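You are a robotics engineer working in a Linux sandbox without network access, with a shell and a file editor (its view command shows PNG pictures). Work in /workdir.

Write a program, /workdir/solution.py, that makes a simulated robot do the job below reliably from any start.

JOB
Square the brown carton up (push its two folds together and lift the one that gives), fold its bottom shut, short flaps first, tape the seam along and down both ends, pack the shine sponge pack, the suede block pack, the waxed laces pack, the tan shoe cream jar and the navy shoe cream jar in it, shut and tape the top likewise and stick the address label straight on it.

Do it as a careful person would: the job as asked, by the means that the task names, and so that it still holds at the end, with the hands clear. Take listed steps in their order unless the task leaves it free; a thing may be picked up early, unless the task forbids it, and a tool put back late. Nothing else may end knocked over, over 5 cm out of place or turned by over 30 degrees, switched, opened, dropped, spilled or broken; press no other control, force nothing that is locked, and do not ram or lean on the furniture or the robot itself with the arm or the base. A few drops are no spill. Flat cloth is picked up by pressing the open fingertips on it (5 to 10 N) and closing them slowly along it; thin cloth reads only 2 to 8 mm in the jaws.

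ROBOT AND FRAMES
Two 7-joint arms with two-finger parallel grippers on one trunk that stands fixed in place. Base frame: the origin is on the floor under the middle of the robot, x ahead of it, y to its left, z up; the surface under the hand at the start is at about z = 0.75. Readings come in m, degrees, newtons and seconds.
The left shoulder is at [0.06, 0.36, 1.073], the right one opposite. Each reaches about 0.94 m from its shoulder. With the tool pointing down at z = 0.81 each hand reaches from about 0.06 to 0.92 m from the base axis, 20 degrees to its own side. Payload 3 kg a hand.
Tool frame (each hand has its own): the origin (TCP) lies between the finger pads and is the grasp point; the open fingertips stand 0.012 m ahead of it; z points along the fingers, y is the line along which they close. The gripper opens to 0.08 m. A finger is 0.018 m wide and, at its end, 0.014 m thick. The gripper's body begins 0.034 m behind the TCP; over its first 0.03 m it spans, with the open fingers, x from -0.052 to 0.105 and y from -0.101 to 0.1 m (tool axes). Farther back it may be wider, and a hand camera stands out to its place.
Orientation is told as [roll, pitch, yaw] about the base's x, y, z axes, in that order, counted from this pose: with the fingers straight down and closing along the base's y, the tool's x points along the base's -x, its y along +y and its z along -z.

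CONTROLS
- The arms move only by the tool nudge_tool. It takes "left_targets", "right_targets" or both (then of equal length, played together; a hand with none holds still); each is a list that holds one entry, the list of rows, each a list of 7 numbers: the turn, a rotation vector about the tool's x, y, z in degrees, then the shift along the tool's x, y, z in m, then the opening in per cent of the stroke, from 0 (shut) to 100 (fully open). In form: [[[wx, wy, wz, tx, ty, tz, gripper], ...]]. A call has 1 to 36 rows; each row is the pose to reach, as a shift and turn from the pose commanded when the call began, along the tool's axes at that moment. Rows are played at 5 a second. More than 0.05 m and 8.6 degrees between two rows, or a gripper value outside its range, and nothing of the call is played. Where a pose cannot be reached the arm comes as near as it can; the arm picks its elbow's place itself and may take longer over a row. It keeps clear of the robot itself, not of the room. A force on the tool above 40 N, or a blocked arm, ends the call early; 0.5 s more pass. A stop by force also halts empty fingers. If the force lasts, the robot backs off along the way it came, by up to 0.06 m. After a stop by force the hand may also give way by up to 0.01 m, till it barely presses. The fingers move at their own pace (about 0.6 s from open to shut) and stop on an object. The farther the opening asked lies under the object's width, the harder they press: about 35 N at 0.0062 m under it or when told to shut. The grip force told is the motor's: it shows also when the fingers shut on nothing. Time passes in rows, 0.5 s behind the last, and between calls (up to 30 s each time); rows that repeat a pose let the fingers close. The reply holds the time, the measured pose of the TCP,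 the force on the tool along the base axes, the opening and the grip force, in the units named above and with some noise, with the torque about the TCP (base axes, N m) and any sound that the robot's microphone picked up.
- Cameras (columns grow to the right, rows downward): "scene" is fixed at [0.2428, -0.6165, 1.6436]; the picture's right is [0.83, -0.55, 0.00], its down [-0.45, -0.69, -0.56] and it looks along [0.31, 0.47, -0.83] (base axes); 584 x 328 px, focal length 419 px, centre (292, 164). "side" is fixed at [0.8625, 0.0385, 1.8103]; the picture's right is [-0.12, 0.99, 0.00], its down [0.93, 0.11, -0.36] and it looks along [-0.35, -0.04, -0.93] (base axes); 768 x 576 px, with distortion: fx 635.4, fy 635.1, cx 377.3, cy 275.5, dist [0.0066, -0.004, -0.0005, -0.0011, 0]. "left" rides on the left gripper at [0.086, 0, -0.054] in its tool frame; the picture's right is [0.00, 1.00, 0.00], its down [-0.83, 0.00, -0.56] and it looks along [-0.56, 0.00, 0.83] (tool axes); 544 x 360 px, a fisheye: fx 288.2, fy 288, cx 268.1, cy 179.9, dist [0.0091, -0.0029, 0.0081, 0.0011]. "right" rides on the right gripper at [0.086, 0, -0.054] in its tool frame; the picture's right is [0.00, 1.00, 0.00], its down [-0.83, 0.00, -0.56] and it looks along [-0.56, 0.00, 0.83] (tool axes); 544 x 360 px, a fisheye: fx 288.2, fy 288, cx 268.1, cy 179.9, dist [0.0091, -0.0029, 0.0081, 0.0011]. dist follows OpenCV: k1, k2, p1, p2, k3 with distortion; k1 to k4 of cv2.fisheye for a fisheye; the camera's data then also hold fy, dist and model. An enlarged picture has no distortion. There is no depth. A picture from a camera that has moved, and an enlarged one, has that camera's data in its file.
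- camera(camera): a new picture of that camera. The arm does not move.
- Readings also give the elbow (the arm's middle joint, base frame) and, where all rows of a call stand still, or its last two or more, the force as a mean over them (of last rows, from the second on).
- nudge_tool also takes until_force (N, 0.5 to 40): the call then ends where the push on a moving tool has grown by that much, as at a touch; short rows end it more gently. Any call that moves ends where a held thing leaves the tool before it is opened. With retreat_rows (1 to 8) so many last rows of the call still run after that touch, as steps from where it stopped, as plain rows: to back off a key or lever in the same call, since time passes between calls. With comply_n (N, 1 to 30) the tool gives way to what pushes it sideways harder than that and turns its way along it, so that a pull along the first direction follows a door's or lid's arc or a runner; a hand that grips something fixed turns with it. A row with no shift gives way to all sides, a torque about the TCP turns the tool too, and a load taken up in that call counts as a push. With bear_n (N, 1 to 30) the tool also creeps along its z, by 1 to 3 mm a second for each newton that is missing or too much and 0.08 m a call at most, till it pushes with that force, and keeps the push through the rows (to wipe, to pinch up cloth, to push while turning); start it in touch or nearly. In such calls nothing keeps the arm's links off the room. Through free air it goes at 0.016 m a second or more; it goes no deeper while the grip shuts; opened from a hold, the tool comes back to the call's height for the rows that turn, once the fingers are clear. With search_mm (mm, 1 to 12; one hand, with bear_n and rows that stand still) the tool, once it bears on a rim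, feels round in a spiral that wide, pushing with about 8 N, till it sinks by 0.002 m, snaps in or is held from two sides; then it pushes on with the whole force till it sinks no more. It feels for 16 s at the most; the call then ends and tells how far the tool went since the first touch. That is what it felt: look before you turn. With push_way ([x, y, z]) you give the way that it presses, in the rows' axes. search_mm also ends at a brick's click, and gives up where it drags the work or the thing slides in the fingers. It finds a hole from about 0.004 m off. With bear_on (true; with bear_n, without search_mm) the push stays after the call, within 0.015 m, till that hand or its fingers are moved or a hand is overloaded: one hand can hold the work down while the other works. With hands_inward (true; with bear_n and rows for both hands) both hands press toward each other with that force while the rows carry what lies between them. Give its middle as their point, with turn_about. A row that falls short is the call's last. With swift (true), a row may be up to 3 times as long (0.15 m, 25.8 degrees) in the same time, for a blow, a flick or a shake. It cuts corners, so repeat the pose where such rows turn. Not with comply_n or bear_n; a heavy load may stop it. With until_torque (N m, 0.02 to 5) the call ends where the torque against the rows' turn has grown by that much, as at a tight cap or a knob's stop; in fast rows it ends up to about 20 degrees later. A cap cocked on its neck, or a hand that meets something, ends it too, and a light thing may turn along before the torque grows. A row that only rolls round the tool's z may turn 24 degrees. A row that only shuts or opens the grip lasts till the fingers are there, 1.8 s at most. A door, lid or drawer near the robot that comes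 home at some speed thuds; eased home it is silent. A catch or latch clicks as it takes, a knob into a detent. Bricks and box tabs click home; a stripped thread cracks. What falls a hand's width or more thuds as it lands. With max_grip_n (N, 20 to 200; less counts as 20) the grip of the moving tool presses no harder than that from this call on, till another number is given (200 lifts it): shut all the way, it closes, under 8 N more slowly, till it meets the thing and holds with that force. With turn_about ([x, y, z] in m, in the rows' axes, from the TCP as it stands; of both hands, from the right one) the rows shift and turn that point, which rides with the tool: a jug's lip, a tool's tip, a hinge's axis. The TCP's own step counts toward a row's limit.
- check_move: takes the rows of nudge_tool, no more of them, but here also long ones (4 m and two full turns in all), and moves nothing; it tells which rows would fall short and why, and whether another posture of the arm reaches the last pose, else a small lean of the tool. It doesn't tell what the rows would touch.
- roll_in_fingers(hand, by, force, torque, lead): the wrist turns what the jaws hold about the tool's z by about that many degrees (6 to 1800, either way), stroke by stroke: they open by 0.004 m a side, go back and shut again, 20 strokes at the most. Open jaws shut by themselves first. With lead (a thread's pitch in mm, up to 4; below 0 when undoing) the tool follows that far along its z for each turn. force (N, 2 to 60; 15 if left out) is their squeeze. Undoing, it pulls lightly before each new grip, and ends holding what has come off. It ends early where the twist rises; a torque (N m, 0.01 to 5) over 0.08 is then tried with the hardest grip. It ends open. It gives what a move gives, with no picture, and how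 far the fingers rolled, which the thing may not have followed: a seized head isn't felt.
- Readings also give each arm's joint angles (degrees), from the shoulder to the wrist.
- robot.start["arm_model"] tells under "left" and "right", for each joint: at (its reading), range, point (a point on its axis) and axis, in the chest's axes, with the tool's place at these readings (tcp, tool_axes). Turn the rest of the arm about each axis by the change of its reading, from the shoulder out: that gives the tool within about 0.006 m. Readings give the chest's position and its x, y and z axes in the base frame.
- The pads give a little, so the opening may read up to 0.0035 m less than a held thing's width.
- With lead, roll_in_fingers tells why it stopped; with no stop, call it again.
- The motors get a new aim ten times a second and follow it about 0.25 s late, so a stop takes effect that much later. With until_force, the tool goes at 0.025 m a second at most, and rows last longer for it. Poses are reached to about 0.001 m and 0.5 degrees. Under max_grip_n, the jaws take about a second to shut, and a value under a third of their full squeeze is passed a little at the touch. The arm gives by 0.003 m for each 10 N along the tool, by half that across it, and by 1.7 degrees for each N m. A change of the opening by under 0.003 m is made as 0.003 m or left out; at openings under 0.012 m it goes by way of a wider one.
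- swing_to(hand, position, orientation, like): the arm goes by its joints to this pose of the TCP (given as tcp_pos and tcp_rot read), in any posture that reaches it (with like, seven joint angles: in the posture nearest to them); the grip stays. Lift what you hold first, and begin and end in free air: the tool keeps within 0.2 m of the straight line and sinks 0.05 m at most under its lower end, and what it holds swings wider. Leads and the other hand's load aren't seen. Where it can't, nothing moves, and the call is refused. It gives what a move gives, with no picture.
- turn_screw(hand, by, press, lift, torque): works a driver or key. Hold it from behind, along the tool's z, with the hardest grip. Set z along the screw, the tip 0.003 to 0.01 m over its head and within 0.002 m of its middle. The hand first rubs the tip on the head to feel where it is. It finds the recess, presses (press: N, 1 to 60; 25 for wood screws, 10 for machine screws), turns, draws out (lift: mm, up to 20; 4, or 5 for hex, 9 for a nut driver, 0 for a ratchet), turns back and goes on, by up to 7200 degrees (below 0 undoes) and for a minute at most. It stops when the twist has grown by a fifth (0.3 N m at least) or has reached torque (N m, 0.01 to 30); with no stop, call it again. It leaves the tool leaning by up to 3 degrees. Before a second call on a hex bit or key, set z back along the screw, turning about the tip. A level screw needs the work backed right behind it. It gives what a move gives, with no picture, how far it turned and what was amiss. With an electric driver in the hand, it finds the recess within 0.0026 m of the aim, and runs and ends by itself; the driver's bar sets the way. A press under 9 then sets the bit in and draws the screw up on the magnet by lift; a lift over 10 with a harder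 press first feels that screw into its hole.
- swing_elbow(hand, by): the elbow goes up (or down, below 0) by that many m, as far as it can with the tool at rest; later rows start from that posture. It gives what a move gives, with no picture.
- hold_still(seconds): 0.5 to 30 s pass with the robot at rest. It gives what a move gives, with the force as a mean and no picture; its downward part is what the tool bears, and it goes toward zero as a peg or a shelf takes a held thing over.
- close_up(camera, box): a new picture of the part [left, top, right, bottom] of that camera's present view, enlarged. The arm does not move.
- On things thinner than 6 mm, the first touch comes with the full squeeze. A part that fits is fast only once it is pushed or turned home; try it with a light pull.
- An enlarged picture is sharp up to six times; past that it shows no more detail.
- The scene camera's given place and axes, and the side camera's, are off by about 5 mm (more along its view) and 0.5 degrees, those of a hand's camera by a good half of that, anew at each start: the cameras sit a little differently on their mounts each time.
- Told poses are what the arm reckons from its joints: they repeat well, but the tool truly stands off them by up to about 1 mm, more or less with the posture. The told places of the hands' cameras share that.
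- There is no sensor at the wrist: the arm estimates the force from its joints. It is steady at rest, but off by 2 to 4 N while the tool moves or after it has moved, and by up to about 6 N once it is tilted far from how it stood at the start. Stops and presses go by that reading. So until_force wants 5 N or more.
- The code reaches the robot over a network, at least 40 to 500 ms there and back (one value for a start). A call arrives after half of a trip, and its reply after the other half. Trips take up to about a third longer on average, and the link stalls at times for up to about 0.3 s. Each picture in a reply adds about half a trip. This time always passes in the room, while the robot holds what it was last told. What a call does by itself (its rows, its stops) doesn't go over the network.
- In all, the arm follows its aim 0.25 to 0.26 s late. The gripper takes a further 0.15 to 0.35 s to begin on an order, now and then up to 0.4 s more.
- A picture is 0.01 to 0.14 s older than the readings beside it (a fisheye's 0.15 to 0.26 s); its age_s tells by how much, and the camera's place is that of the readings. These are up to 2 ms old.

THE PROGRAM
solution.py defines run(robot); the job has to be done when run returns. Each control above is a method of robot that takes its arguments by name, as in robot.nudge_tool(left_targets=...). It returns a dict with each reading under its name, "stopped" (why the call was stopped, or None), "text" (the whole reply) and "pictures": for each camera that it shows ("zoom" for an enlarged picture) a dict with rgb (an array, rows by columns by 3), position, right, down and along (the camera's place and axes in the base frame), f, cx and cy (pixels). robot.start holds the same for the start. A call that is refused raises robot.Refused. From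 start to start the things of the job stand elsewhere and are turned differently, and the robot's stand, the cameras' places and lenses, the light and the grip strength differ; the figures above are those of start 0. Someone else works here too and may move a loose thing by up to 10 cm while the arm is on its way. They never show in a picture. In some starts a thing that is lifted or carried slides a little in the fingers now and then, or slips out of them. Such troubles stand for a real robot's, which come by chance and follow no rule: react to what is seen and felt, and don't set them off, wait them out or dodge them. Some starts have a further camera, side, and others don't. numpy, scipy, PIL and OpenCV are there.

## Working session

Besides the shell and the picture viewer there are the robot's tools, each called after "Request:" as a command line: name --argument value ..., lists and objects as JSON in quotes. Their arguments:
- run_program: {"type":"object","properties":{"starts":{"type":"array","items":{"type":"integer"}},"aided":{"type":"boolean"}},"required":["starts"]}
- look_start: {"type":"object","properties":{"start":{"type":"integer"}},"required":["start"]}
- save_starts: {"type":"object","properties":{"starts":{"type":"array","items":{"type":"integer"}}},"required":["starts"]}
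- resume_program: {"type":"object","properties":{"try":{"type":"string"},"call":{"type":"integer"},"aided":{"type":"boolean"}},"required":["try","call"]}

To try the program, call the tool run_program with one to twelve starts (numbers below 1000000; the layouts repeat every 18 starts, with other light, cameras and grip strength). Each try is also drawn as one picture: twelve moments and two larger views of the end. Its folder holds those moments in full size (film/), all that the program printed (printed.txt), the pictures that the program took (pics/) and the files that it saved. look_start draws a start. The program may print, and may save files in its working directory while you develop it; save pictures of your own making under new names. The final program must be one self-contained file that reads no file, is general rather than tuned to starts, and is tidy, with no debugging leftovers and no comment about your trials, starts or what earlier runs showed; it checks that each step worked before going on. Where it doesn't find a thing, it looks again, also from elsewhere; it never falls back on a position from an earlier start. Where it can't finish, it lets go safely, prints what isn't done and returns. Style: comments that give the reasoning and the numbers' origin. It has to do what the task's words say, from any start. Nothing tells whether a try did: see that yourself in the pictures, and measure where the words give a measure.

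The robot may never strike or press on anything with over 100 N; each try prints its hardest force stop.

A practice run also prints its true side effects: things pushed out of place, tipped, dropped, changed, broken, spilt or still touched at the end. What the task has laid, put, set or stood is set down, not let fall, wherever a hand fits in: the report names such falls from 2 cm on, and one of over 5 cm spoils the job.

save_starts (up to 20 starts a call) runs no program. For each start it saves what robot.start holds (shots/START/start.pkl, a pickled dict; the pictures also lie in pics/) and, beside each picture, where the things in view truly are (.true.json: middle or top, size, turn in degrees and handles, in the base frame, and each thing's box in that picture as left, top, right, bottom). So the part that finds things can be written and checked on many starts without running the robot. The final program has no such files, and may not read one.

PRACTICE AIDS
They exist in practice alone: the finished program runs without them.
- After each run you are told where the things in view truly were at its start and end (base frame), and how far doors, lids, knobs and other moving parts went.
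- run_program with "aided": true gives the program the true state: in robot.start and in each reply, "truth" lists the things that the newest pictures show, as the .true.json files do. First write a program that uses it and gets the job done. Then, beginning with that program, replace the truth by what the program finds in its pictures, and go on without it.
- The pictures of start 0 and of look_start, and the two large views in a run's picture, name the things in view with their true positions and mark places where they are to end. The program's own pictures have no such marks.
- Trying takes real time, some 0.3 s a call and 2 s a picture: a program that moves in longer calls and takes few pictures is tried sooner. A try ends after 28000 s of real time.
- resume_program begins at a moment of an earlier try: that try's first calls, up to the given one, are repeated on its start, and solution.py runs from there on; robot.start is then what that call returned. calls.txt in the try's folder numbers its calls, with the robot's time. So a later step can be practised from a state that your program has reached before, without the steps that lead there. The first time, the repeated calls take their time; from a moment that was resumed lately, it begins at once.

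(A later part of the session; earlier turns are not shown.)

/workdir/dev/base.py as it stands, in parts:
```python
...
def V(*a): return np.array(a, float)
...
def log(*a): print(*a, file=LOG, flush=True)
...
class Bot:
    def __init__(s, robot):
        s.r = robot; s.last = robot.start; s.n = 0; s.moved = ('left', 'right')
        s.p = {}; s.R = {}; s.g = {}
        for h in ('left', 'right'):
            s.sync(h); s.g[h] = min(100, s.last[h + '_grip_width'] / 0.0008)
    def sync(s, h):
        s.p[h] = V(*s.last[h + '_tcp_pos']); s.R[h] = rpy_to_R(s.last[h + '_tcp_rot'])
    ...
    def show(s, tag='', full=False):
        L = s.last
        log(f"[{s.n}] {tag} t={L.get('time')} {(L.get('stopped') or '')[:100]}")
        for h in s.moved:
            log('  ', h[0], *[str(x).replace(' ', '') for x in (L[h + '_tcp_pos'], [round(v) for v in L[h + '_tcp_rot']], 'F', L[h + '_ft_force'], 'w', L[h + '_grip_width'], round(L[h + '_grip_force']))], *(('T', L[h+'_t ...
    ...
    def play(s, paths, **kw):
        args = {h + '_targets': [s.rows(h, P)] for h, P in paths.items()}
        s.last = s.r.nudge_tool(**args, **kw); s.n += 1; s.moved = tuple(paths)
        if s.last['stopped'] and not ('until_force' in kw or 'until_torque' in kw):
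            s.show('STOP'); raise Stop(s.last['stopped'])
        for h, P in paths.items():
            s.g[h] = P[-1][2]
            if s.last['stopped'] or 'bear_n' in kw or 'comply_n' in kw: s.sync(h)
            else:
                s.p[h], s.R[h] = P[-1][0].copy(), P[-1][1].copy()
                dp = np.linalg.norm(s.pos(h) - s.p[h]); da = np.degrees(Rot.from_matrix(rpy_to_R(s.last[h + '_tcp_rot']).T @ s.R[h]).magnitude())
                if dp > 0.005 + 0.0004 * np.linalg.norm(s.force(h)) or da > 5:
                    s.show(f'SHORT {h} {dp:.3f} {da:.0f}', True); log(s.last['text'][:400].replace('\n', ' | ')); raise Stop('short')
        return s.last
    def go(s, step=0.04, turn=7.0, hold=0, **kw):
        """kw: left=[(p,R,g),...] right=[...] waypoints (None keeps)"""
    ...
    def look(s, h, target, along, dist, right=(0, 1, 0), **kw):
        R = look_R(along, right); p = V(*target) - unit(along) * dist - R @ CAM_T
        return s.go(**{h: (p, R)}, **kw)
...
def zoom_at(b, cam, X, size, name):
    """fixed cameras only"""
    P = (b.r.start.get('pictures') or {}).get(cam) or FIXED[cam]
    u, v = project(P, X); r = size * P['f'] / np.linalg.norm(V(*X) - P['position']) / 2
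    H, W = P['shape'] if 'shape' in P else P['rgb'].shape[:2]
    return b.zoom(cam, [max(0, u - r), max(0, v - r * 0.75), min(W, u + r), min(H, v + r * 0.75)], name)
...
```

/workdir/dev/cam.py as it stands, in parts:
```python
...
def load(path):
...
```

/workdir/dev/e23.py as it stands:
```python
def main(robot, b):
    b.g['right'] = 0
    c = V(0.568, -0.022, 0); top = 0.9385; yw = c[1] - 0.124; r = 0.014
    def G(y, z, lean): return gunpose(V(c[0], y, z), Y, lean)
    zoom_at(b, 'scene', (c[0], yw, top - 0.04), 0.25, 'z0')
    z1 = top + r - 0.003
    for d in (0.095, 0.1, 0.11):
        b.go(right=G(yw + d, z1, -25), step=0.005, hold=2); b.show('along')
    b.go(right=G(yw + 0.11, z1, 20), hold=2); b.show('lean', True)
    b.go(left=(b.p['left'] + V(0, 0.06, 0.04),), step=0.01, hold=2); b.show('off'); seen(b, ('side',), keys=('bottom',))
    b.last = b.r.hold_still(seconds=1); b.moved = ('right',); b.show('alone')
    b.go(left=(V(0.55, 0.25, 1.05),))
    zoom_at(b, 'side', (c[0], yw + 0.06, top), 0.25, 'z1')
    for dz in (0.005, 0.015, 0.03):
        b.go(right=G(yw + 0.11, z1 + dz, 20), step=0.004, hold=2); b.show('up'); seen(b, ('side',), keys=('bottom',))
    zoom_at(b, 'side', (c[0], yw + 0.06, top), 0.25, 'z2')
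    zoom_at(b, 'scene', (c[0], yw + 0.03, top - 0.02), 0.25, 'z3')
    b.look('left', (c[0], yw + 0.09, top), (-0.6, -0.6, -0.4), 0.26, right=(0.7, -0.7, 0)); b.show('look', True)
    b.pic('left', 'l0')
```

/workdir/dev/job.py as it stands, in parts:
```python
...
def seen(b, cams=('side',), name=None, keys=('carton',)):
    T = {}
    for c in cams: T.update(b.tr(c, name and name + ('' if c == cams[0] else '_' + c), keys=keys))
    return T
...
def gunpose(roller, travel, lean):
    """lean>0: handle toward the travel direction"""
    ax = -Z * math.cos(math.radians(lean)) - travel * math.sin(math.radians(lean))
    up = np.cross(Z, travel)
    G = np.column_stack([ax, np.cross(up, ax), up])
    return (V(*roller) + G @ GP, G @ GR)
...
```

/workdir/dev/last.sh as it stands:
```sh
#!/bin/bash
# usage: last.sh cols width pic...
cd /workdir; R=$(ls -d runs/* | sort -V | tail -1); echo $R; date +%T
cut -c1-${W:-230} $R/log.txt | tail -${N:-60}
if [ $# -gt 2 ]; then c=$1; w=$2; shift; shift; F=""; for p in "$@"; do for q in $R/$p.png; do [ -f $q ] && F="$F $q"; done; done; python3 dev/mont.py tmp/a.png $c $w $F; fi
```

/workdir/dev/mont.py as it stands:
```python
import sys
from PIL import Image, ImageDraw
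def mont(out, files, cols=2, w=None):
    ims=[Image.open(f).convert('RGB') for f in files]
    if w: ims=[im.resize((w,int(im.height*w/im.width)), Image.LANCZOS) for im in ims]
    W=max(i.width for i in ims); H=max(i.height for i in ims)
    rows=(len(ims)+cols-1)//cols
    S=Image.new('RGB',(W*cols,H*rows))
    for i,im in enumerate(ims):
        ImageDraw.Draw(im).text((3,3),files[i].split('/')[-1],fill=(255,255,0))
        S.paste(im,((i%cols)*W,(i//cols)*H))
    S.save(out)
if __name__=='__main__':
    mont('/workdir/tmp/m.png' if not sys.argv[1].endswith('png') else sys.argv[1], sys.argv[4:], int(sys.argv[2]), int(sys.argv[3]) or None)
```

Request:
resume_program --try "runs/028_start0" --call 126 --aided true

```text
start 0: the program ran to its end; ended at 314 s after 7 calls; force stops 0; side effects: gun is still touched; carton back bottom is still touched; carton front bottom is still touched; picture: runs/029_start0/film.png
truly, at the start (base frame, m): brown carton middle [0.531, 0.048, 0.752], turned -90.0 degrees; shine sponge pack middle [0.551, 0.28, 0.777], turned -97.0 degrees; brown carton inside top [0.487, 0.048, 0.838], turned -90.0 degrees; suede block pack middle [0.553, 0.385, 0.772], turned -1.0 degrees; waxed laces pack middle [0.443, 0.245, 0.77], turned -4.0 degrees; tan shoe cream jar middle [0.434, 0.404, 0.779], turned -94.0 degrees; navy shoe cream jar middle [0.428, 0.324, 0.779], turned -94.0 degrees; address label middle [0.522, -0.466, 0.834], turned -86.0 degrees; order board middle [0.496, 0.324, 0.754], turned -94.0 degrees; brown carton back wall middle [0.532, -0.122, 0.762], turned to 178.0 degrees (shut 90.0, open 0.0); brown carton back top flap middle [0.626, -0.121, 0.762], turned to 0.0 degrees (shut 90.0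, open 0.0); brown carton back bottom flap middle [0.438, -0.122, 0.762], turned to 0.0 degrees (shut 90.0, open 0.0); red tape gun middle [0.585, -0.304, 0.788], turned 4.0 degrees; brown carton front top flap middle [0.625, 0.049, 0.752], turned to 0.0 degrees (shut 90.0, open 0.0); brown carton left bottom flap middle [0.441, 0.083, 0.759], turned to 0.0 degrees (shut 90.0, open 0.0); brown carton left wall middle [0.531, 0.083, 0.759], turned to 2.0 degrees (shut 90.0, open 0.0)
truly, at the end (base frame, m): brown carton middle [0.482, -0.019, 0.886], turned -90.0 degrees; shine sponge pack middle [0.608, 0.288, 0.777], turned -53.0 degrees; brown carton inside top [0.568, -0.02, 0.931], turned -90.0 degrees; suede block pack middle [0.553, 0.385, 0.772], turned -1.0 degrees; waxed laces pack middle [0.443, 0.245, 0.77], turned -4.0 degrees; tan shoe cream jar middle [0.434, 0.404, 0.779], turned -94.0 degrees; navy shoe cream jar middle [0.428, 0.324, 0.779], turned -94.0 degrees; address label middle [0.522, -0.466, 0.834], turned -86.0 degrees; brown carton left bottom flap middle [0.567, 0.057, 0.929], turned to 95.7 degrees (shut 90.0, open 0.0); brown carton front bottom flap middle [0.525, -0.02, 0.937], turned to 90.5 degrees (shut 90.0, open 0.0); red tape gun middle [0.568, -0.092, 1.074], turned 90.0 degrees; brown carton back bottom flap middle [0.612, -0.025, 0.937], turned to 90.4 degrees (shut 90.0, open 0.0); brown carton left wall middle [0.569, 0.1, 0.886], turned to 88.2 degrees (shut 90.0, open 0.0); brown carton back wall middle [0.655, -0.025, 0.886], turned to 91.8 degrees (shut 90.0, open 0.0); brown carton right bottom flap middle [0.57, -0.101, 0.93], turned to 94.2 degrees (shut 90.0, open 0.0); brown carton left top flap middle [0.569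, 0.1, 0.796], turned to -1.1 degrees (shut 90.0, open 0.0)
truly, parts that move: brown carton back wall turns from 90 (shut) to 0 (open) degrees: 178 at the start, 91.7 to 178 on the way, 91.8 at the end; brown carton back top flap turns from 90 (shut) to 0 (open) degrees: 0 at the start, 0 to 0 on the way, 0 at the end; brown carton back bottom flap turns from 90 (shut) to 0 (open) degrees: 0 at the start, 0 to 90.4 on the way, 90.4 at the end; brown carton front top flap turns from 90 (shut) to 0 (open) degrees: 0 at the start, 0 to 0 on the way, 0 at the end; brown carton left bottom flap turns from 90 (shut) to 0 (open) degrees: 0 at the start, 0 to 95.7 on the way, 95.7 at the end; brown carton left wall turns from 90 (shut) to 0 (open) degrees: 2 at the start, 2 to 88.3 on the way, 88.2 at the end; brown carton front bottom flap turns from 90 (shut) to 0 (open) degrees: 85.2 at the start, 85.2 to 90.5 on the way, 90.5 at the end; brown carton right bottom flap turns from 90 (shut) to 0 (open) degrees: 94.1 at the start, 94.1 to 94.2 on the way, 94.2 at the end
ABORT short
```

```bash
cd /workdir; W=220 dev/last.sh 3 420 z0 z1 z2 z3 l0 abort_side abort_scene
```

```text
runs/029_start0
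08:24:23
[2] along t=308.5 
   r [0.5679,-0.1602,1.111] [-61,61,122] F [0.2,-3.8,5.5] w 0.0218 35
[3] along t=310.0 
   r [0.5677,-0.1553,1.111] [-61,61,122] F [-0.7,-3.6,4.1] w 0.0218 35
[4] along t=311.6 
   r [0.568,-0.1457,1.1108] [-62,61,122] F [0.1,-1.6,4.0] w 0.0218 35
[5] SHORT right 0.088 29 t=313.0 
   r [0.5674,-0.0868,1.1265] [-34,74,147] F [-0.3,-2.9,14.0] w 0.0238 35 T [1.05, 0.36, 0.26] q [-58, -62, 87, 124, 152, 2, 101]
time: 313.0 | left_tcp_pos: [0.5681, 0.0392, 0.9534] | left_tcp_rot: [0.3, -24.9, -90.1] | left_ft_force: [-1.3, 0.4, 20.6] | left_torque: [-0.07, 0.04, 0.06] | left_grip_width: 0.0792 | left_grip_force: 0.1 | left_joint
ABORT short
[6] truth: C@[0.482, -0.019, 0.886] yaw-90.0 tilt90; left bot=95.7; front bot=90.5; back bot=90.4; left wall=88.2; back wall=91.8; right bot=94.2; left top=-1.1
[7] truth: C@[0.482, -0.019, 0.886] yaw-90.0 tilt90; left bot=95.7; front bot=90.5; back bot=90.4; left wall=88.2; back wall=91.8; right bot=94.2; left top=-1.1
```

View /workdir/tmp/a.png

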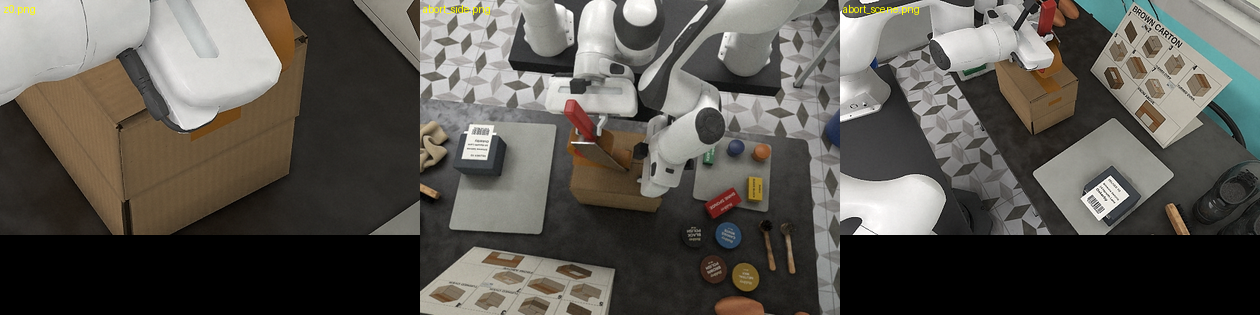

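```bash
cd /workdir; python3 - <<'E'
s=open('dev/e23.py').read()
s=s.replace("""    b.go(right=G(yw + 0.11, z1, 20), hold=2); b.show('lean', True)
""","")
s=s.replace("""    b.go(left=(V(0.55, 0.25, 1.05),))
""","""    b.go(left=(V(0.55, 0.32, 1.1),))
    b.go(right=G(yw + 0.11, z1, 30), hold=2); b.show('lean', True)
    zoom_at(b, 'scene', (c[0], yw, top - 0.02), 0.2, 'z0')
""").replace("z1 + dz, 20)","z1 + dz, 30)")
s=s[:s.index("    b.look('left'")]
open('dev/e23.py','w').write(s)
E
cat dev/base.py dev/job.py dev/e23.py > solution.py
```

```text
(no output)
```

Request:
resume_program --try "runs/028_start0" --call 126 --aided true

```text
start 0: the program ran to its end; ended at 316 s after 7 calls; force stops 0; side effects: gun is still touched; picture: runs/030_start0/film.png
truly, at the start (base frame, m): brown carton middle [0.531, 0.048, 0.752], turned -90.0 degrees; shine sponge pack middle [0.551, 0.28, 0.777], turned -97.0 degrees; brown carton inside top [0.487, 0.048, 0.838], turned -90.0 degrees; suede block pack middle [0.553, 0.385, 0.772], turned -1.0 degrees; waxed laces pack middle [0.443, 0.245, 0.77], turned -4.0 degrees; tan shoe cream jar middle [0.434, 0.404, 0.779], turned -94.0 degrees; navy shoe cream jar middle [0.428, 0.324, 0.779], turned -94.0 degrees; address label middle [0.522, -0.466, 0.834], turned -86.0 degrees; order board middle [0.496, 0.324, 0.754], turned -94.0 degrees; brown carton back wall middle [0.532, -0.122, 0.762], turned to 178.0 degrees (shut 90.0, open 0.0); brown carton back top flap middle [0.626, -0.121, 0.762], turned to 0.0 degrees (shut 90.0, open 0.0); brown carton back bottom flap middle [0.438, -0.122, 0.762], turned to 0.0 degrees (shut 90.0, open 0.0); red tape gun middle [0.585, -0.304,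 0.788], turned 4.0 degrees; brown carton front top flap middle [0.625, 0.049, 0.752], turned to 0.0 degrees (shut 90.0, open 0.0); brown carton left bottom flap middle [0.441, 0.083, 0.759], turned to 0.0 degrees (shut 90.0, open 0.0); brown carton left wall middle [0.531, 0.083, 0.759], turned to 2.0 degrees (shut 90.0, open 0.0)
truly, at the end (base frame, m): brown carton middle [0.481, -0.01, 0.886], turned -89.0 degrees; shine sponge pack middle [0.608, 0.288, 0.777], turned -53.0 degrees; brown carton inside top [0.568, -0.008, 0.931], turned -89.0 degrees; suede block pack middle [0.553, 0.385, 0.772], turned -1.0 degrees; tan shoe cream jar middle [0.434, 0.404, 0.779], turned -94.0 degrees; navy shoe cream jar middle [0.428, 0.324, 0.779], turned -94.0 degrees; address label middle [0.522, -0.466, 0.834], turned -86.0 degrees; brown carton left bottom flap middle [0.565, 0.068, 0.929], turned to 95.5 degrees (shut 90.0, open 0.0); red tape gun middle [0.569, -0.139, 1.056], turned 90.0 degrees; brown carton left wall middle [0.566, 0.111, 0.886], turned to 88.2 degrees (shut 90.0, open 0.0); brown carton front bottom flap middle [0.524, -0.009, 0.937], turned to 90.4 degrees (shut 90.0, open 0.0); brown carton back bottom flap middle [0.611, -0.012, 0.937], turned to 90.4 degrees (shut 90.0, open 0.0); brown carton back wall middle [0.655, -0.011, 0.886], turned to 91.8 degrees (shut 90.0, open 0.0); brown carton left top flap middle [0.566, 0.112, 0.797], turned to -1.1 degrees (shut 90.0, open 0.0); brown carton right bottom flap middle [0.57, -0.089, 0.93], turned to 94.2 degrees (shut 90.0, open 0.0); brown carton right wall middle [0.57, -0.132, 0.886], turned to 88.2 degrees (shut 90.0, open 0.0)
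truly, parts that move: brown carton back wall turns from 90 (shut) to 0 (open) degrees: 178 at the start, 91.8 to 178 on the way, 91.8 at the end; brown carton back top flap turns from 90 (shut) to 0 (open) degrees: 0 at the start, 0 to 0 on the way, 0 at the end; brown carton back bottom flap turns from 90 (shut) to 0 (open) degrees: 0 at the start, 0 to 90.4 on the way, 90.4 at the end; brown carton front top flap turns from 90 (shut) to 0 (open) degrees: 0 at the start, 0 to 0 on the way, 0 at the end; brown carton left bottom flap turns from 90 (shut) to 0 (open) degrees: 0 at the start, 0 to 95.7 on the way, 95.5 at the end; brown carton left wall turns from 90 (shut) to 0 (open) degrees: 2 at the start, 2 to 88.2 on the way, 88.2 at the end; brown carton front bottom flap turns from 90 (shut) to 0 (open) degrees: 90.4 at the start, 90.4 to 90.5 on the way, 90.4 at the end; brown carton right bottom flap turns from 90 (shut) to 0 (open) degrees: 94.2 at the start, 94.2 to 94.2 on the way, 94.2 at the end
ABORT short
```

```bash
cd /workdir; W=220 dev/last.sh 2 600 z0 z1 z2 z3 l0 abort_side abort_scene
```

```text
runs/030_start0
08:26:12
[2] along t=308.5 
   r [0.5676,-0.1608,1.1109] [-62,61,122] F [0.6,-3.8,5.1] w 0.0218 35
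[3] along t=310.0 
   r [0.5676,-0.1555,1.1107] [-62,61,122] F [-0.4,-3.2,3.7] w 0.0218 35
[4] along t=311.6 
   r [0.5678,-0.1454,1.111] [-62,61,122] F [0.3,-1.9,4.3] w 0.0218 35
[5] SHORT left 0.011 0 t=314.6 
   l [0.5664,0.0988,0.9828] [0,-25,-90] F [-1.3,1.2,1.1] w 0.08 0 T [0.11, -0.13, 0.15] q [2, 7, 22, 127, 32, 41, -90]
time: 314.6 | left_tcp_pos: [0.5664, 0.0988, 0.9828] | left_tcp_rot: [0.0, -24.8, -90.0] | left_ft_force: [-1.3, 1.2, 1.1] | left_mean force: [-1.25, 1.32, 1.23] | left_torque: [0.11, -0.13, 0.15] | left_grip_width: 0.08
ABORT short
[6] truth: C@[0.481, -0.01, 0.886] yaw-89.0 tilt90; left bot=95.6; left wall=88.2; front bot=90.4; back bot=90.4; back wall=91.8; left top=-1.1; right bot=94.2; right wall=88.2
[7] truth: C@[0.481, -0.01, 0.886] yaw-89.0 tilt90; left bot=95.6; left wall=88.2; front bot=90.4; back bot=90.4; back wall=91.8; left top=-1.1; right bot=94.2; right wall=88.2
```

View /workdir/tmp/a.png

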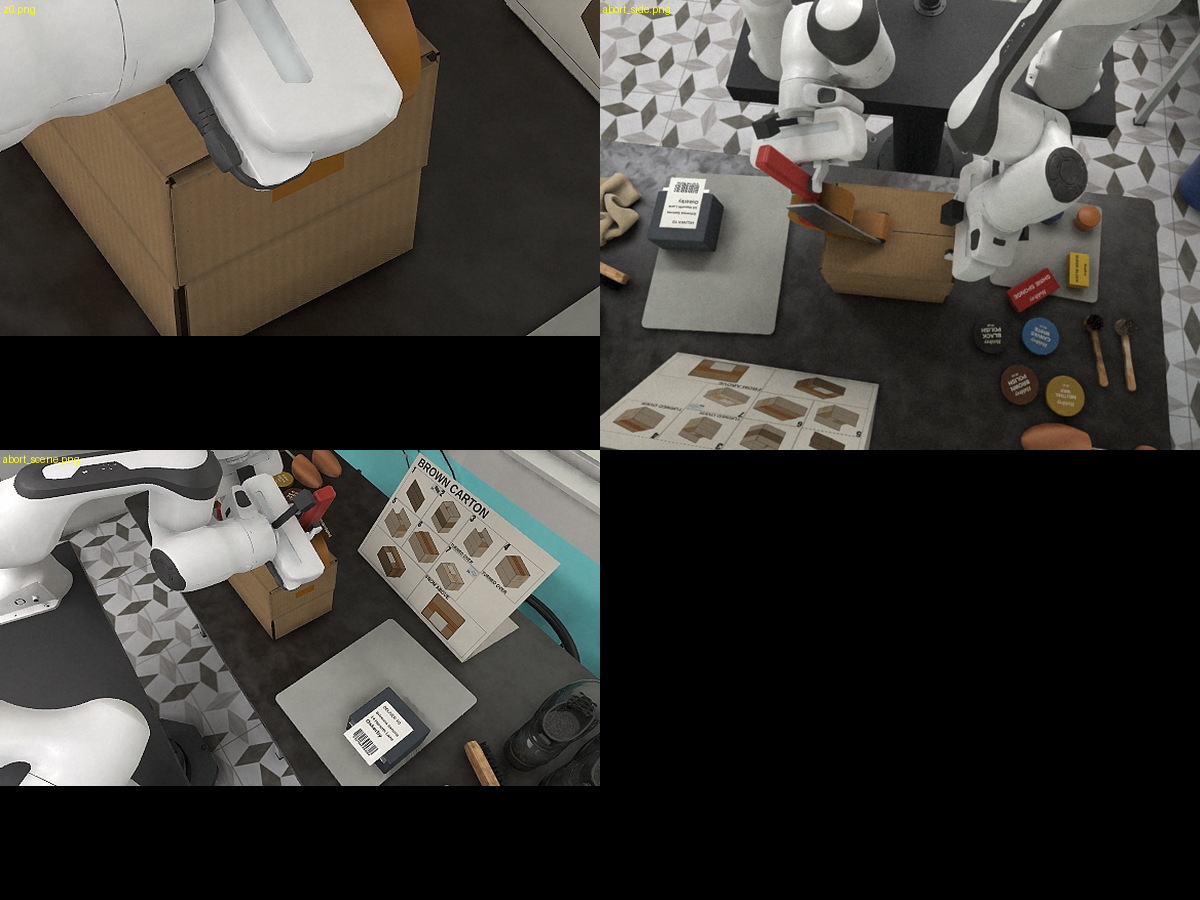

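```bash
cd /workdir; python3 - <<'E'
s=open('dev/base.py').read()
s=s.replace("""                    s.show(f'SHORT {h} {dp:.3f} {da:.0f}', True);""","""                    if dp < 0.015 and da < 5 and h not in s.fixed:
                        s.fixed.add(h); s.sync(h); continue
                    s.show(f'SHORT {h} {dp:.3f} {da:.0f}', True);""")
s=s.replace("s.p = {}; s.R = {}; s.g = {}","s.p = {}; s.R = {}; s.g = {}; s.fixed = set()")
open('dev/base.py','w').write(s)
s=open('dev/e23.py').read()
s=s.replace("b.go(left=(b.p['left'] + V(0, 0.06, 0.04),), step=0.01, hold=2)","b.go(left=(b.p['left'] + V(0, 0.0, 0.04),), step=0.01, hold=2)")
s=s.replace("    zoom_at(b, 'scene', (c[0], yw, top - 0.04), 0.25, 'z0')\n","")
open('dev/e23.py','w').write(s)
E
cat dev/base.py dev/job.py dev/e23.py > solution.py
```

```text
(no output)
```

Request:
resume_program --try "runs/028_start0" --call 126 --aided true

```text
start 0: the program ran to its end; ended at 331 s after 18 calls; force stops 0; side effects: gun is still touched; picture: runs/031_start0/film.png
truly, at the start (base frame, m): brown carton middle [0.531, 0.048, 0.752], turned -90.0 degrees; shine sponge pack middle [0.551, 0.28, 0.777], turned -97.0 degrees; brown carton inside top [0.487, 0.048, 0.838], turned -90.0 degrees; suede block pack middle [0.553, 0.385, 0.772], turned -1.0 degrees; waxed laces pack middle [0.443, 0.245, 0.77], turned -4.0 degrees; tan shoe cream jar middle [0.434, 0.404, 0.779], turned -94.0 degrees; navy shoe cream jar middle [0.428, 0.324, 0.779], turned -94.0 degrees; address label middle [0.522, -0.466, 0.834], turned -86.0 degrees; order board middle [0.496, 0.324, 0.754], turned -94.0 degrees; brown carton back wall middle [0.532, -0.122, 0.762], turned to 178.0 degrees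 (shut 90.0, open 0.0); brown carton back top flap middle [0.626, -0.121, 0.762], turned to 0.0 degrees (shut 90.0, open 0.0); brown carton back bottom flap middle [0.438, -0.122, 0.762], turned to 0.0 degrees (shut 90.0, open 0.0); red tape gun middle [0.585, -0.304, 0.788], turned 4.0 degrees; brown carton front top flap middle [0.625, 0.049, 0.752], turned to 0.0 degrees (shut 90.0, open 0.0); brown carton left bottom flap middle [0.441, 0.083, 0.759], turned to 0.0 degrees (shut 90.0, open 0.0); brown carton left wall middle [0.531, 0.083, 0.759], turned to 2.0 degrees (shut 90.0, open 0.0)
truly, at the end (base frame, m): brown carton middle [0.479, -0.02, 0.886], turned -90.0 degrees; shine sponge pack middle [0.608, 0.288, 0.777], turned -53.0 degrees; brown carton inside top [0.566, -0.02, 0.931], turned -90.0 degrees; suede block pack middle [0.553, 0.385, 0.772], turned -1.0 degrees; waxed laces pack middle [0.443, 0.245, 0.77], turned -4.0 degrees; tan shoe cream jar middle [0.434, 0.404, 0.779], turned -94.0 degrees; navy shoe cream jar middle [0.428, 0.324, 0.779], turned -94.0 degrees; address label middle [0.522, -0.466, 0.834], turned -86.0 degrees; red tape gun middle [0.569, -0.005, 1.129], turned -92.0 degrees; brown carton left bottom flap middle [0.565, 0.057, 0.929], turned to 95.3 degrees (shut 90.0, open 0.0); brown carton front bottom flap middle [0.523, -0.02, 0.937], turned to 90.4 degrees (shut 90.0, open 0.0); brown carton back bottom flap middle [0.61, -0.025, 0.937], turned to 90.4 degrees (shut 90.0, open 0.0); brown carton right bottom flap middle [0.567, -0.101, 0.93], turned to 94.2 degrees (shut 90.0, open 0.0); brown carton left wall middle [0.567, 0.1, 0.886], turned to 88.2 degrees (shut 90.0, open 0.0); brown carton back wall middle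 [0.653, -0.025, 0.886], turned to 91.8 degrees (shut 90.0, open 0.0); brown carton right wall middle [0.566, -0.144, 0.886], turned to 88.2 degrees (shut 90.0, open 0.0)
truly, parts that move: brown carton back wall turns from 90 (shut) to 0 (open) degrees: 178 at the start, 91.8 to 178 on the way, 91.8 at the end; brown carton back top flap turns from 90 (shut) to 0 (open) degrees: 0 at the start, 0 to 0 on the way, 0 at the end; brown carton back bottom flap turns from 90 (shut) to 0 (open) degrees: 0 at the start, 0 to 90.4 on the way, 90.4 at the end; brown carton front top flap turns from 90 (shut) to 0 (open) degrees: 0 at the start, 0 to 0 on the way, 0 at the end; brown carton left bottom flap turns from 90 (shut) to 0 (open) degrees: 0 at the start, 0 to 95.7 on the way, 95.3 at the end; brown carton left wall turns from 90 (shut) to 0 (open) degrees: 2 at the start, 2 to 88.2 on the way, 88.2 at the end; brown carton front bottom flap turns from 90 (shut) to 0 (open) degrees: 90.4 at the start, 90.4 to 90.5 on the way, 90.4 at the end; brown carton right bottom flap turns from 90 (shut) to 0 (open) degrees: 94.2 at the start, 94.2 to 94.2 on the way, 94.2 at the end
```

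```bash
cd /workdir; W=220 dev/last.sh 2 600 z0 z1 z2 z3 l0 abort_side abort_scene
```

```text
runs/031_start0
08:28:15
[1] along t=307.9 
   r [0.5676,-0.161,1.111] [-61,61,122] F [1.6,-3.4,3.6] w 0.0218 35
[2] along t=309.4 
   r [0.5675,-0.1555,1.1108] [-62,61,122] F [1.9,-3.2,3.1] w 0.0218 35
[3] along t=311.0 
   r [0.568,-0.1454,1.1108] [-62,61,122] F [2.1,-2.3,2.3] w 0.0218 35
[4] off t=313.8 
   l [0.566,0.038,0.9828] [0,-25,-90] F [0.6,0.3,-0.1] w 0.08 0
[5] truth: left bot=95.7; front bot=90.4; back bot=90.4; right bot=94.2
[5] alone t=316.2 
   r [0.5684,-0.1446,1.1099] [-62,61,121] F [1.5,-0.3,1.3] w 0.0218 35
[7] lean t=321.5 
   r [0.5686,0.0332,1.1292] [66,57,-118] F [1.8,0.3,-2.2] w 0.0218 35 T [0.32, 0.46, 0.16] q [-75, -53, 113, 94, 133, -33, 78]
[10] up t=324.4 
   r [0.5684,0.0335,1.1344] [66,57,-118] F [1.8,0.4,-3.4] w 0.0218 35
[11] truth: left bot=95.3; front bot=90.4; back bot=90.4; right bot=94.2
[12] up t=326.8 
   r [0.5689,0.033,1.145] [66,57,-118] F [1.9,-1.6,-0.4] w 0.0218 35
[13] truth: left bot=95.3; front bot=90.4; back bot=90.4; right bot=94.2
[14] up t=329.3 
   r [0.5682,0.0334,1.1596] [66,57,-118] F [1.6,-1.0,-1.2] w 0.0218 34
[15] truth: left bot=95.3; front bot=90.4; back bot=90.4; right bot=94.2
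```

View /workdir/tmp/a.png

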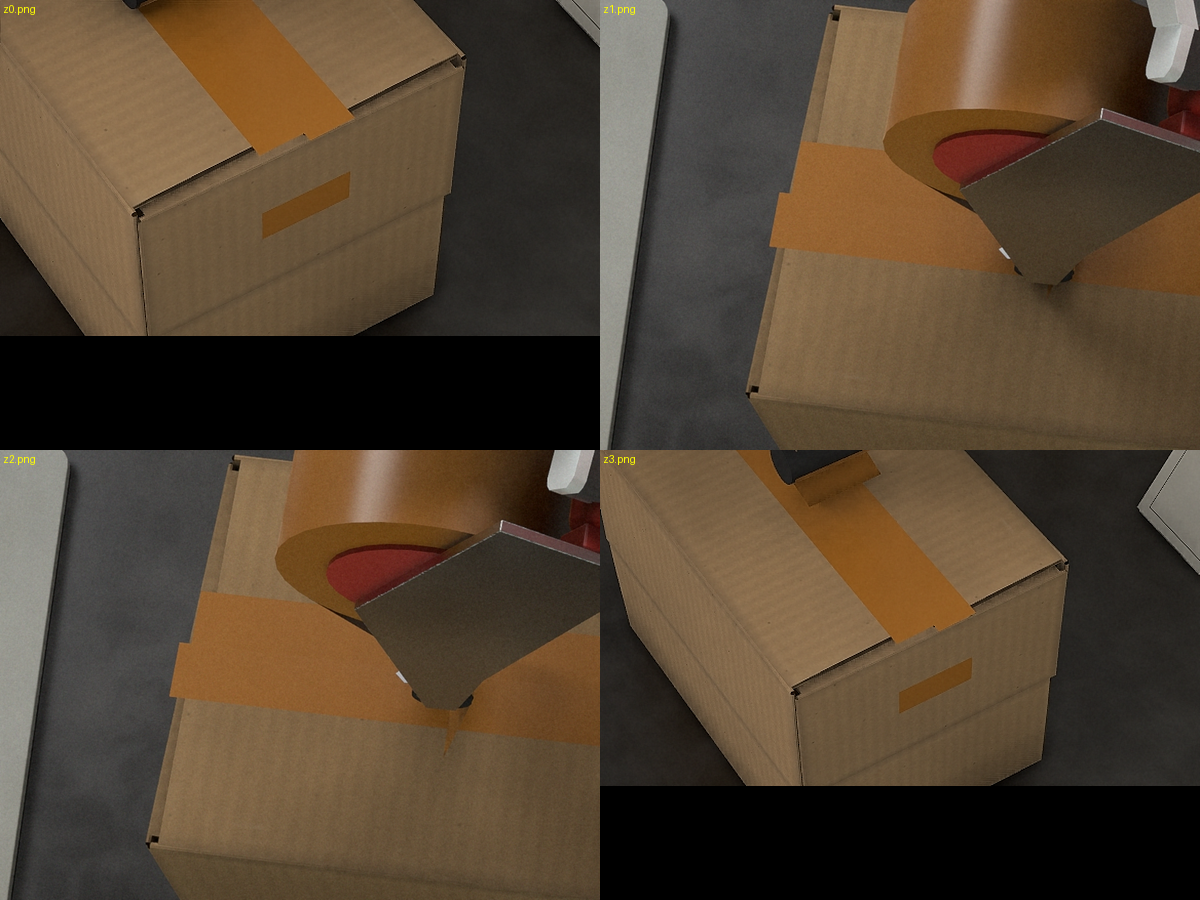

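```bash
cd /workdir; tail -1 runs/031_start0/calls.txt; cat > dev/e24.py <<'E'
def main(robot, b):
    b.g['right'] = 0
    c = V(0.566, -0.022, 0); top = 0.9385; yw = c[1] - 0.124; r = 0.014
    def G(y, z, lean, dx=0): return gunpose(V(c[0] + dx, y, z), Y, lean)
    def away(n):
        b.go(right=G(-0.2, top + 0.07, -10)); zoom_at(b, 'side', (c[0], c[1], top), 0.33, n)
    b.go(left=(V(0.4, 0.45, 1.1),))
    away('z0')
    # offset strip with force control
    for i, (dx, y0, y1, N) in enumerate(((0.018, 0.02, 0.085, 8), (-0.05, -0.1, -0.03, 8), (0.055, -0.1, -0.03, 3))):
        b.go(right=[G(y0, top + 0.05, 15, dx), G(y0, top + r + 0.002, 15, dx)]); b.show('near')
        pw = [float(v) for v in b.R['right'].T @ -Z]
        b.go(right=(b.p['right'],), hold=8, bear_n=N, push_way=pw); b.show('bear'); log(b.last['text'][:200])
        b.go(right=(b.p['right'] + Y * (y1 - y0),), step=0.006, bear_n=N, push_way=pw); b.show('roll')
        b.go(right=(b.p['right'] + Z * 0.03,), step=0.01); b.show('up')
        away(f'z{i+1}'); seen(b, keys=('brown carton back bottom',))
E
cat dev/base.py dev/job.py dev/e24.py > solution.py
```

```text
144 330.9 s close_up
```

Request:
resume_program --try "runs/031_start0" --call 144 --aided true

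```text
start 0: the program ran to its end; ended at 347 s after 9 calls; force stops 0; side effects: gun is still touched; picture: runs/032_start0/film.png
truly, at the start (base frame, m): brown carton middle [0.531, 0.048, 0.752], turned -90.0 degrees; shine sponge pack middle [0.551, 0.28, 0.777], turned -97.0 degrees; brown carton inside top [0.487, 0.048, 0.838], turned -90.0 degrees; suede block pack middle [0.553, 0.385, 0.772], turned -1.0 degrees; waxed laces pack middle [0.443, 0.245, 0.77], turned -4.0 degrees; tan shoe cream jar middle [0.434, 0.404, 0.779], turned -94.0 degrees; navy shoe cream jar middle [0.428, 0.324, 0.779], turned -94.0 degrees; address label middle [0.522, -0.466, 0.834], turned -86.0 degrees; order board middle [0.496, 0.324, 0.754], turned -94.0 degrees; brown carton back wall middle [0.532, -0.122, 0.762], turned to 178.0 degrees (shut 90.0, open 0.0); brown carton back top flap middle [0.626, -0.121, 0.762], turned to 0.0 degrees (shut 90.0, open 0.0); brown carton back bottom flap middle [0.438, -0.122, 0.762], turned to 0.0 degrees (shut 90.0, open 0.0); red tape gun middle [0.585, -0.304, 0.788], turned 4.0 degrees; brown carton front top flap middle [0.625, 0.049, 0.752], turned to 0.0 degrees (shut 90.0, open 0.0); brown carton left bottom flap middle [0.441, 0.083, 0.759], turned to 0.0 degrees (shut 90.0, open 0.0); brown carton left wall middle [0.531, 0.083, 0.759], turned to 2.0 degrees (shut 90.0, open 0.0)
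truly, at the end (base frame, m): brown carton middle [0.48, -0.02, 0.886], turned -90.0 degrees; shine sponge pack middle [0.608, 0.288, 0.777], turned -53.0 degrees; brown carton inside top [0.567, -0.02, 0.931], turned -90.0 degrees; suede block pack middle [0.553, 0.385, 0.772], turned -1.0 degrees; waxed laces pack middle [0.443, 0.245, 0.77], turned -4.0 degrees; tan shoe cream jar middle [0.434, 0.404, 0.779], turned -94.0 degrees; navy shoe cream jar middle [0.428, 0.324, 0.779], turned -94.0 degrees; address label middle [0.522, -0.466, 0.834], turned -86.0 degrees; red tape gun middle [0.585, 0.057, 1.108], turned -92.0 degrees; brown carton left bottom flap middle [0.566, 0.057, 0.929], turned to 95.0 degrees (shut 90.0, open 0.0); brown carton back bottom flap middle [0.61, -0.025, 0.937], turned to 90.4 degrees (shut 90.0, open 0.0); brown carton front bottom flap middle [0.523, -0.02, 0.937], turned to 90.4 degrees (shut 90.0, open 0.0); brown carton left wall middle [0.567, 0.1, 0.886], turned to 88.2 degrees (shut 90.0, open 0.0); brown carton right bottom flap middle [0.568, -0.101, 0.93], turned to 94.2 degrees (shut 90.0, open 0.0); brown carton back wall middle [0.654, -0.025, 0.886], turned to 91.8 degrees (shut 90.0, open 0.0); brown carton right wall middle [0.567, -0.144, 0.886], turned to 88.2 degrees (shut 90.0, open 0.0)
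truly, parts that move: brown carton back wall turns from 90 (shut) to 0 (open) degrees: 178 at the start, 91.8 to 178 on the way, 91.8 at the end; brown carton back top flap turns from 90 (shut) to 0 (open) degrees: 0 at the start, 0 to 0 on the way, 0 at the end; brown carton back bottom flap turns from 90 (shut) to 0 (open) degrees: 0 at the start, 0 to 90.4 on the way, 90.4 at the end; brown carton front top flap turns from 90 (shut) to 0 (open) degrees: 0 at the start, 0 to 0 on the way, 0 at the end; brown carton left bottom flap turns from 90 (shut) to 0 (open) degrees: 0 at the start, 0 to 95.7 on the way, 95 at the end; brown carton left wall turns from 90 (shut) to 0 (open) degrees: 2 at the start, 2 to 88.2 on the way, 88.2 at the end; brown carton front bottom flap turns from 90 (shut) to 0 (open) degrees: 90.4 at the start, 90.4 to 90.5 on the way, 90.4 at the end; brown carton right bottom flap turns from 90 (shut) to 0 (open) degrees: 94.2 at the start, 94.2 to 94.2 on the way, 94.2 at the end
ABORT short
```

```bash
cd /workdir; W=220 dev/last.sh 2 600 z0 z1 z2 z3 l0 abort_side abort_scene
```

```text
runs/032_start0
08:34:40
[4] near t=338.9 
   r [0.5843,0.0394,1.1476] [45,69,-136] F [1.7,-0.5,-1.7] w 0.0218 35
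[5] bear t=341.5 
   r [0.5835,0.0393,1.1398] [47,69,-135] F [1.6,-0.4,4.1] w 0.0218 34
time: 341.5
left_tcp_pos: [0.3996, 0.4499, 1.0995]
left_tcp_rot: [0.0, -24.8, -90.0]
left_ft_force: [-0.6, 0.8, 0.7]
left_mean force: [-0.57, 0.78, 0.71]
left_torque: [-0.01, 0.05, -0.06]
left_grip_wi
[6] roll t=344.3 
   r [0.5839,0.0868,1.14] [47,68,-134] F [3.3,-3.4,6.3] w 0.0218 35
[7] SHORT right 0.022 1 t=345.5 
   r [0.5836,0.0861,1.1478] [46,69,-135] F [2.4,-0.2,-1.2] w 0.0218 35 T [0.23, 0.75, 0.12] q [-80, -60, 105, 77, 164, -32, 64]
time: 345.5 | left_tcp_pos: [0.3998, 0.4499, 1.0995] | left_tcp_rot: [0.0, -24.8, -90.0] | left_ft_force: [-0.7, 0.9, 0.4] | left_torque: [-0.12, 0.02, -0.17] | left_grip_width: 0.08 | left_grip_force: 0.1 | left_joint a
ABORT short
[8] truth: C@[0.48, -0.02, 0.886] yaw-90.0 tilt90; left bot=95.0; back bot=90.4; front bot=90.4; left wall=88.2; right bot=94.2; back wall=91.8; right wall=88.2
[9] truth: C@[0.48, -0.02, 0.886] yaw-90.0 tilt90; left bot=95.0; back bot=90.4; front bot=90.4; left wall=88.2; right bot=94.2; back wall=91.8; right wall=88.2
```

View /workdir/tmp/a.png

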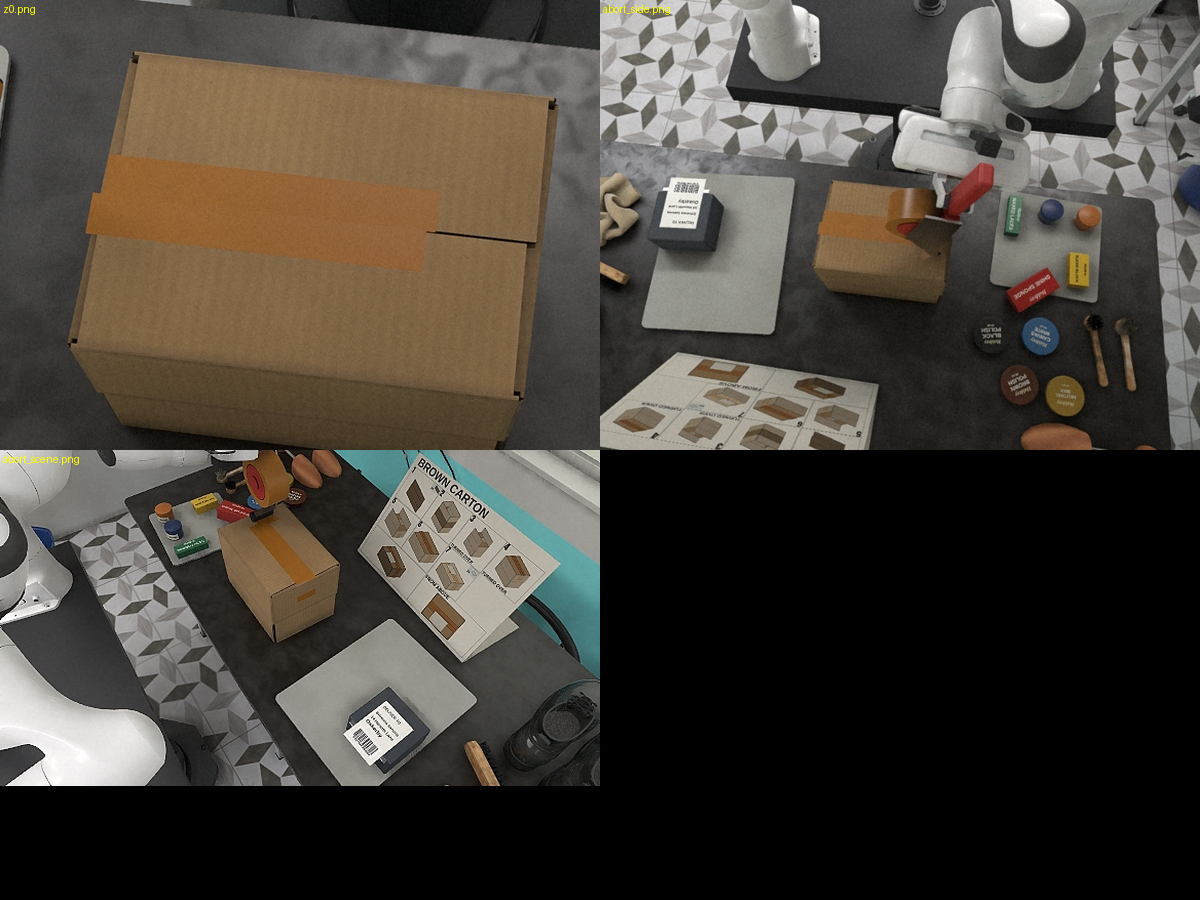

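```bash
cd /workdir; cat dev/kin.py; python3 - <<'E'
import pickle
s=pickle.load(open('shots/0/start.pkl','rb'))
print([k for k in s])
m=s['arm_model']
for h in ('left','right'):
    print(h, json if 0 else '')
    print(m[h])
E
cat tmp/t2.py | head -40
```

```text
import numpy as np, pickle, math
from scipy.spatial.transform import Rotation as Rot
ST = pickle.load(open('/workdir/shots/0/start.pkl','rb'))
CH = np.array([0,0,1.073])
def skew(a): return np.array([[0,-a[2],a[1]],[a[2],0,-a[0]],[-a[1],a[0],0]])
class Arm:
    def __init__(s, h, model=None):
        m = (model or ST['arm_model'])[h]; s.h = h
        s.q0 = np.radians(m['at']); s.lim = np.radians(m['range'])
        s.pt = np.array(m['point']) + CH; s.ax = np.array(m['axis']); s.ax /= np.linalg.norm(s.ax, axis=1)[:, None]
        s.tcp = np.array(m['tcp']) + CH; s.R0 = Rot.from_matrix(np.array(m['tool_axes']).T).as_matrix()
        s.K = [skew(a) for a in s.ax]; s.K2 = [k @ k for k in s.K]
    def fk(s, q):
        R = np.eye(3); t = np.zeros(3); P = np.zeros((7, 3)); A = np.zeros((7, 3))
        for i in range(7):
            P[i] = R @ s.pt[i] + t; A[i] = R @ s.ax[i]
            d = q[i] - s.q0[i]; Ri = np.eye(3) + math.sin(d) * s.K[i] + (1 - math.cos(d)) * s.K2[i]
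            t = t + R @ (s.pt[i] - Ri @ s.pt[i]); R = R @ Ri
        return R @ s.tcp + t, R @ s.R0, P, A
    def ik(s, p, R, q, it=60, margin=0.03):
        q = np.array(q, float); lo, hi = s.lim[:, 0] + margin, s.lim[:, 1] - margin
        for _ in range(it):
            pp, RR, P, A = s.fk(q)
            M = R @ RR.T
            er = np.r_[p - pp, 0.3 * Rot.from_matrix(M).as_rotvec()]
            if np.linalg.norm(er) < 2e-4: break
            J = np.vstack([np.cross(A, pp - P).T, 0.3 * A.T])
            for _ in range(3):
                dq = J.T @ np.linalg.solve(J @ J.T + 2e-4 * np.eye(6), er)
                bad = ((q <= lo + 1e-9) & (dq < 0)) | ((q >= hi - 1e-9) & (dq > 0))
                if not bad.any(): break
                J[:, bad] = 0
            q = np.clip(q + dq * min(1, 0.3 / (np.abs(dq).max() + 1e-12)), lo, hi)
        return q, np.linalg.norm(er)
    def track(s, poses, q):
        out = []
        for p, R in poses:
            q, e = s.ik(p, R, q); out.append((q.copy(), e))
        return out
ARMS = {h: Arm(h) for h in ('left', 'right')}
def interp(a, b, n):
    rv = Rot.from_matrix(a[1].T @ b[1]).as_rotvec()
    return [(a[0] + (b[0] - a[0]) * k / n, a[1] @ Rot.from_rotvec(rv * k / n).as_matrix()) for k in range(1, n + 1)]
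def follow(h, ways, q=None, verbose=True):
    arm = ARMS[h]; q = arm.q0 if q is None else q
    cur = arm.fk(q)[:2]; res = []
    for w in ways:
        n = max(1, int(np.linalg.norm(w[0] - cur[0]) / 0.04), int(Rot.from_matrix(cur[1].T @ w[1]).magnitude() / 0.15))
        T = arm.track(interp(cur, w, n), q); q = T[-1][0]; cur = w
        P = arm.fk(q)[2]
        res.append((q, max(t[1] for t in T)))
        if verbose: print(h[0], np.round(w[0], 3), 'q', np.round(np.degrees(q)).astype(int), 'err %.3f/%.3f' % (T[-1][1], res[-1][1]), 'wrist', np.round(P[4], 2), 'elbow', np.round(P[3], 2))
    return res
['stopped', 'text', 'time', 'left_tcp_pos', 'left_tcp_rot', 'left_ft_force', 'left_torque', 'left_grip_width', 'left_grip_force', 'left_joint angles', 'left_elbow', 'right_tcp_pos', 'right_tcp_rot', 'right_ft_force', 'right_torque', 'right_grip_width', 'right_grip_force', 'right_joint angles', 'right_elbow', 'chest position', 'chest axes', 'pictures', 'arm_model']
left 
{'at': [4.54, -24.55, 5.78, 144.79, 2.78, 59.6, 8.36], 'range': [[-164.0, 164.0], [-99.0, 99.0], [-164.0, 164.0], [6.0, 174.0], [-164.0, 164.0], [-33.0, 179.0], [-209.0, 119.0]], 'point': [[0.06, 0.36, 0.0], [0.06, 0.36, 0.0], [-0.0709, 0.3704, 0.2874], [0.0029, 0.3562, 0.3215], [0.3714, 0.2977, 0.1988], [0.3714, 0.2977, 0.1988], [0.4586, 0.2848, 0.092]], 'axis': [[0.0, 0.0, -1.0], [0.0792, 0.9969, 0.0], [0.4142, -0.0329, -0.9096], [0.1702, 0.9845, 0.0419], [-0.854, 0.1262, 0.5048], [0.1461, 0.9893, 0.0], [-0.0015, 0.0002, 1.0]], 'slides': [False, False, False, False, False, False, False], 'tcp': [0.4587, 0.2848, -0.008], 'tool_axes': [[-1.0, 0.0008, -0.0015], [0.0008, 1.0, -0.0002], [0.0015, -0.0002, -1.0]]}
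right 
{'at': [23.76, 2.48, 4.19, 114.1, -0.12, 63.47, 28.0], 'range': [[-164.0, 164.0], [-99.0, 99.0], [-164.0, 164.0], [6.0, 174.0], [-164.0, 164.0], [-33.0, 179.0], [-209.0, 119.0]], 'point': [[0.06, -0.36, 0.0], [0.06, -0.36, 0.0], [0.0725, -0.3545, 0.3157], [0.1453, -0.3159, 0.3122], [0.4811, -0.1373, 0.2142], [0.4811, -0.1373, 0.2142], [0.5587, -0.096, 0.1071]], 'axis': [[0.0, 0.0, 1.0], [-0.4029, 0.9152, 0.0], [0.0395, 0.0174, 0.9991], [-0.4686, 0.8834, 0.0032], [0.7894, 0.4204, -0.4473], [-0.4695, 0.8829, 0.0013], [-0.0013, 0.0008, -1.0]], 'slides': [False, False, False, False, False, False, False], 'tcp': [0.5586, -0.0959, 0.0071], 'tool_axes': [[-1.0, 0.0, 0.0013], [0.0, 1.0, 0.0008], [-0.0013, 0.0008, -1.0]]}
import json, glob, numpy as np
def T(n):
    out={}
    for f in glob.glob(f'/workdir/shots/{n}/pics/*.true.json'):
        t=json.load(open(f)); t=t if isinstance(t,list) else t.get('things',t)
        for x in t: out[x['name']]=x
    return out
if __name__=='__main__':
  for n in range(18):
    t=T(n); s=f'{n:2d}'
    for k,o in (('brown carton',90),('red tape gun',0),('address label',90),('order board',90),('tape gun board',90)):
        s+=' | '+(f"{k[:7]} {t[k]['centre'][0]:.3f} {t[k]['centre'][1]:6.3f} {t[k]['yaw']+o:3.0f}" if k in t else ' '*24)
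    print(s)
```

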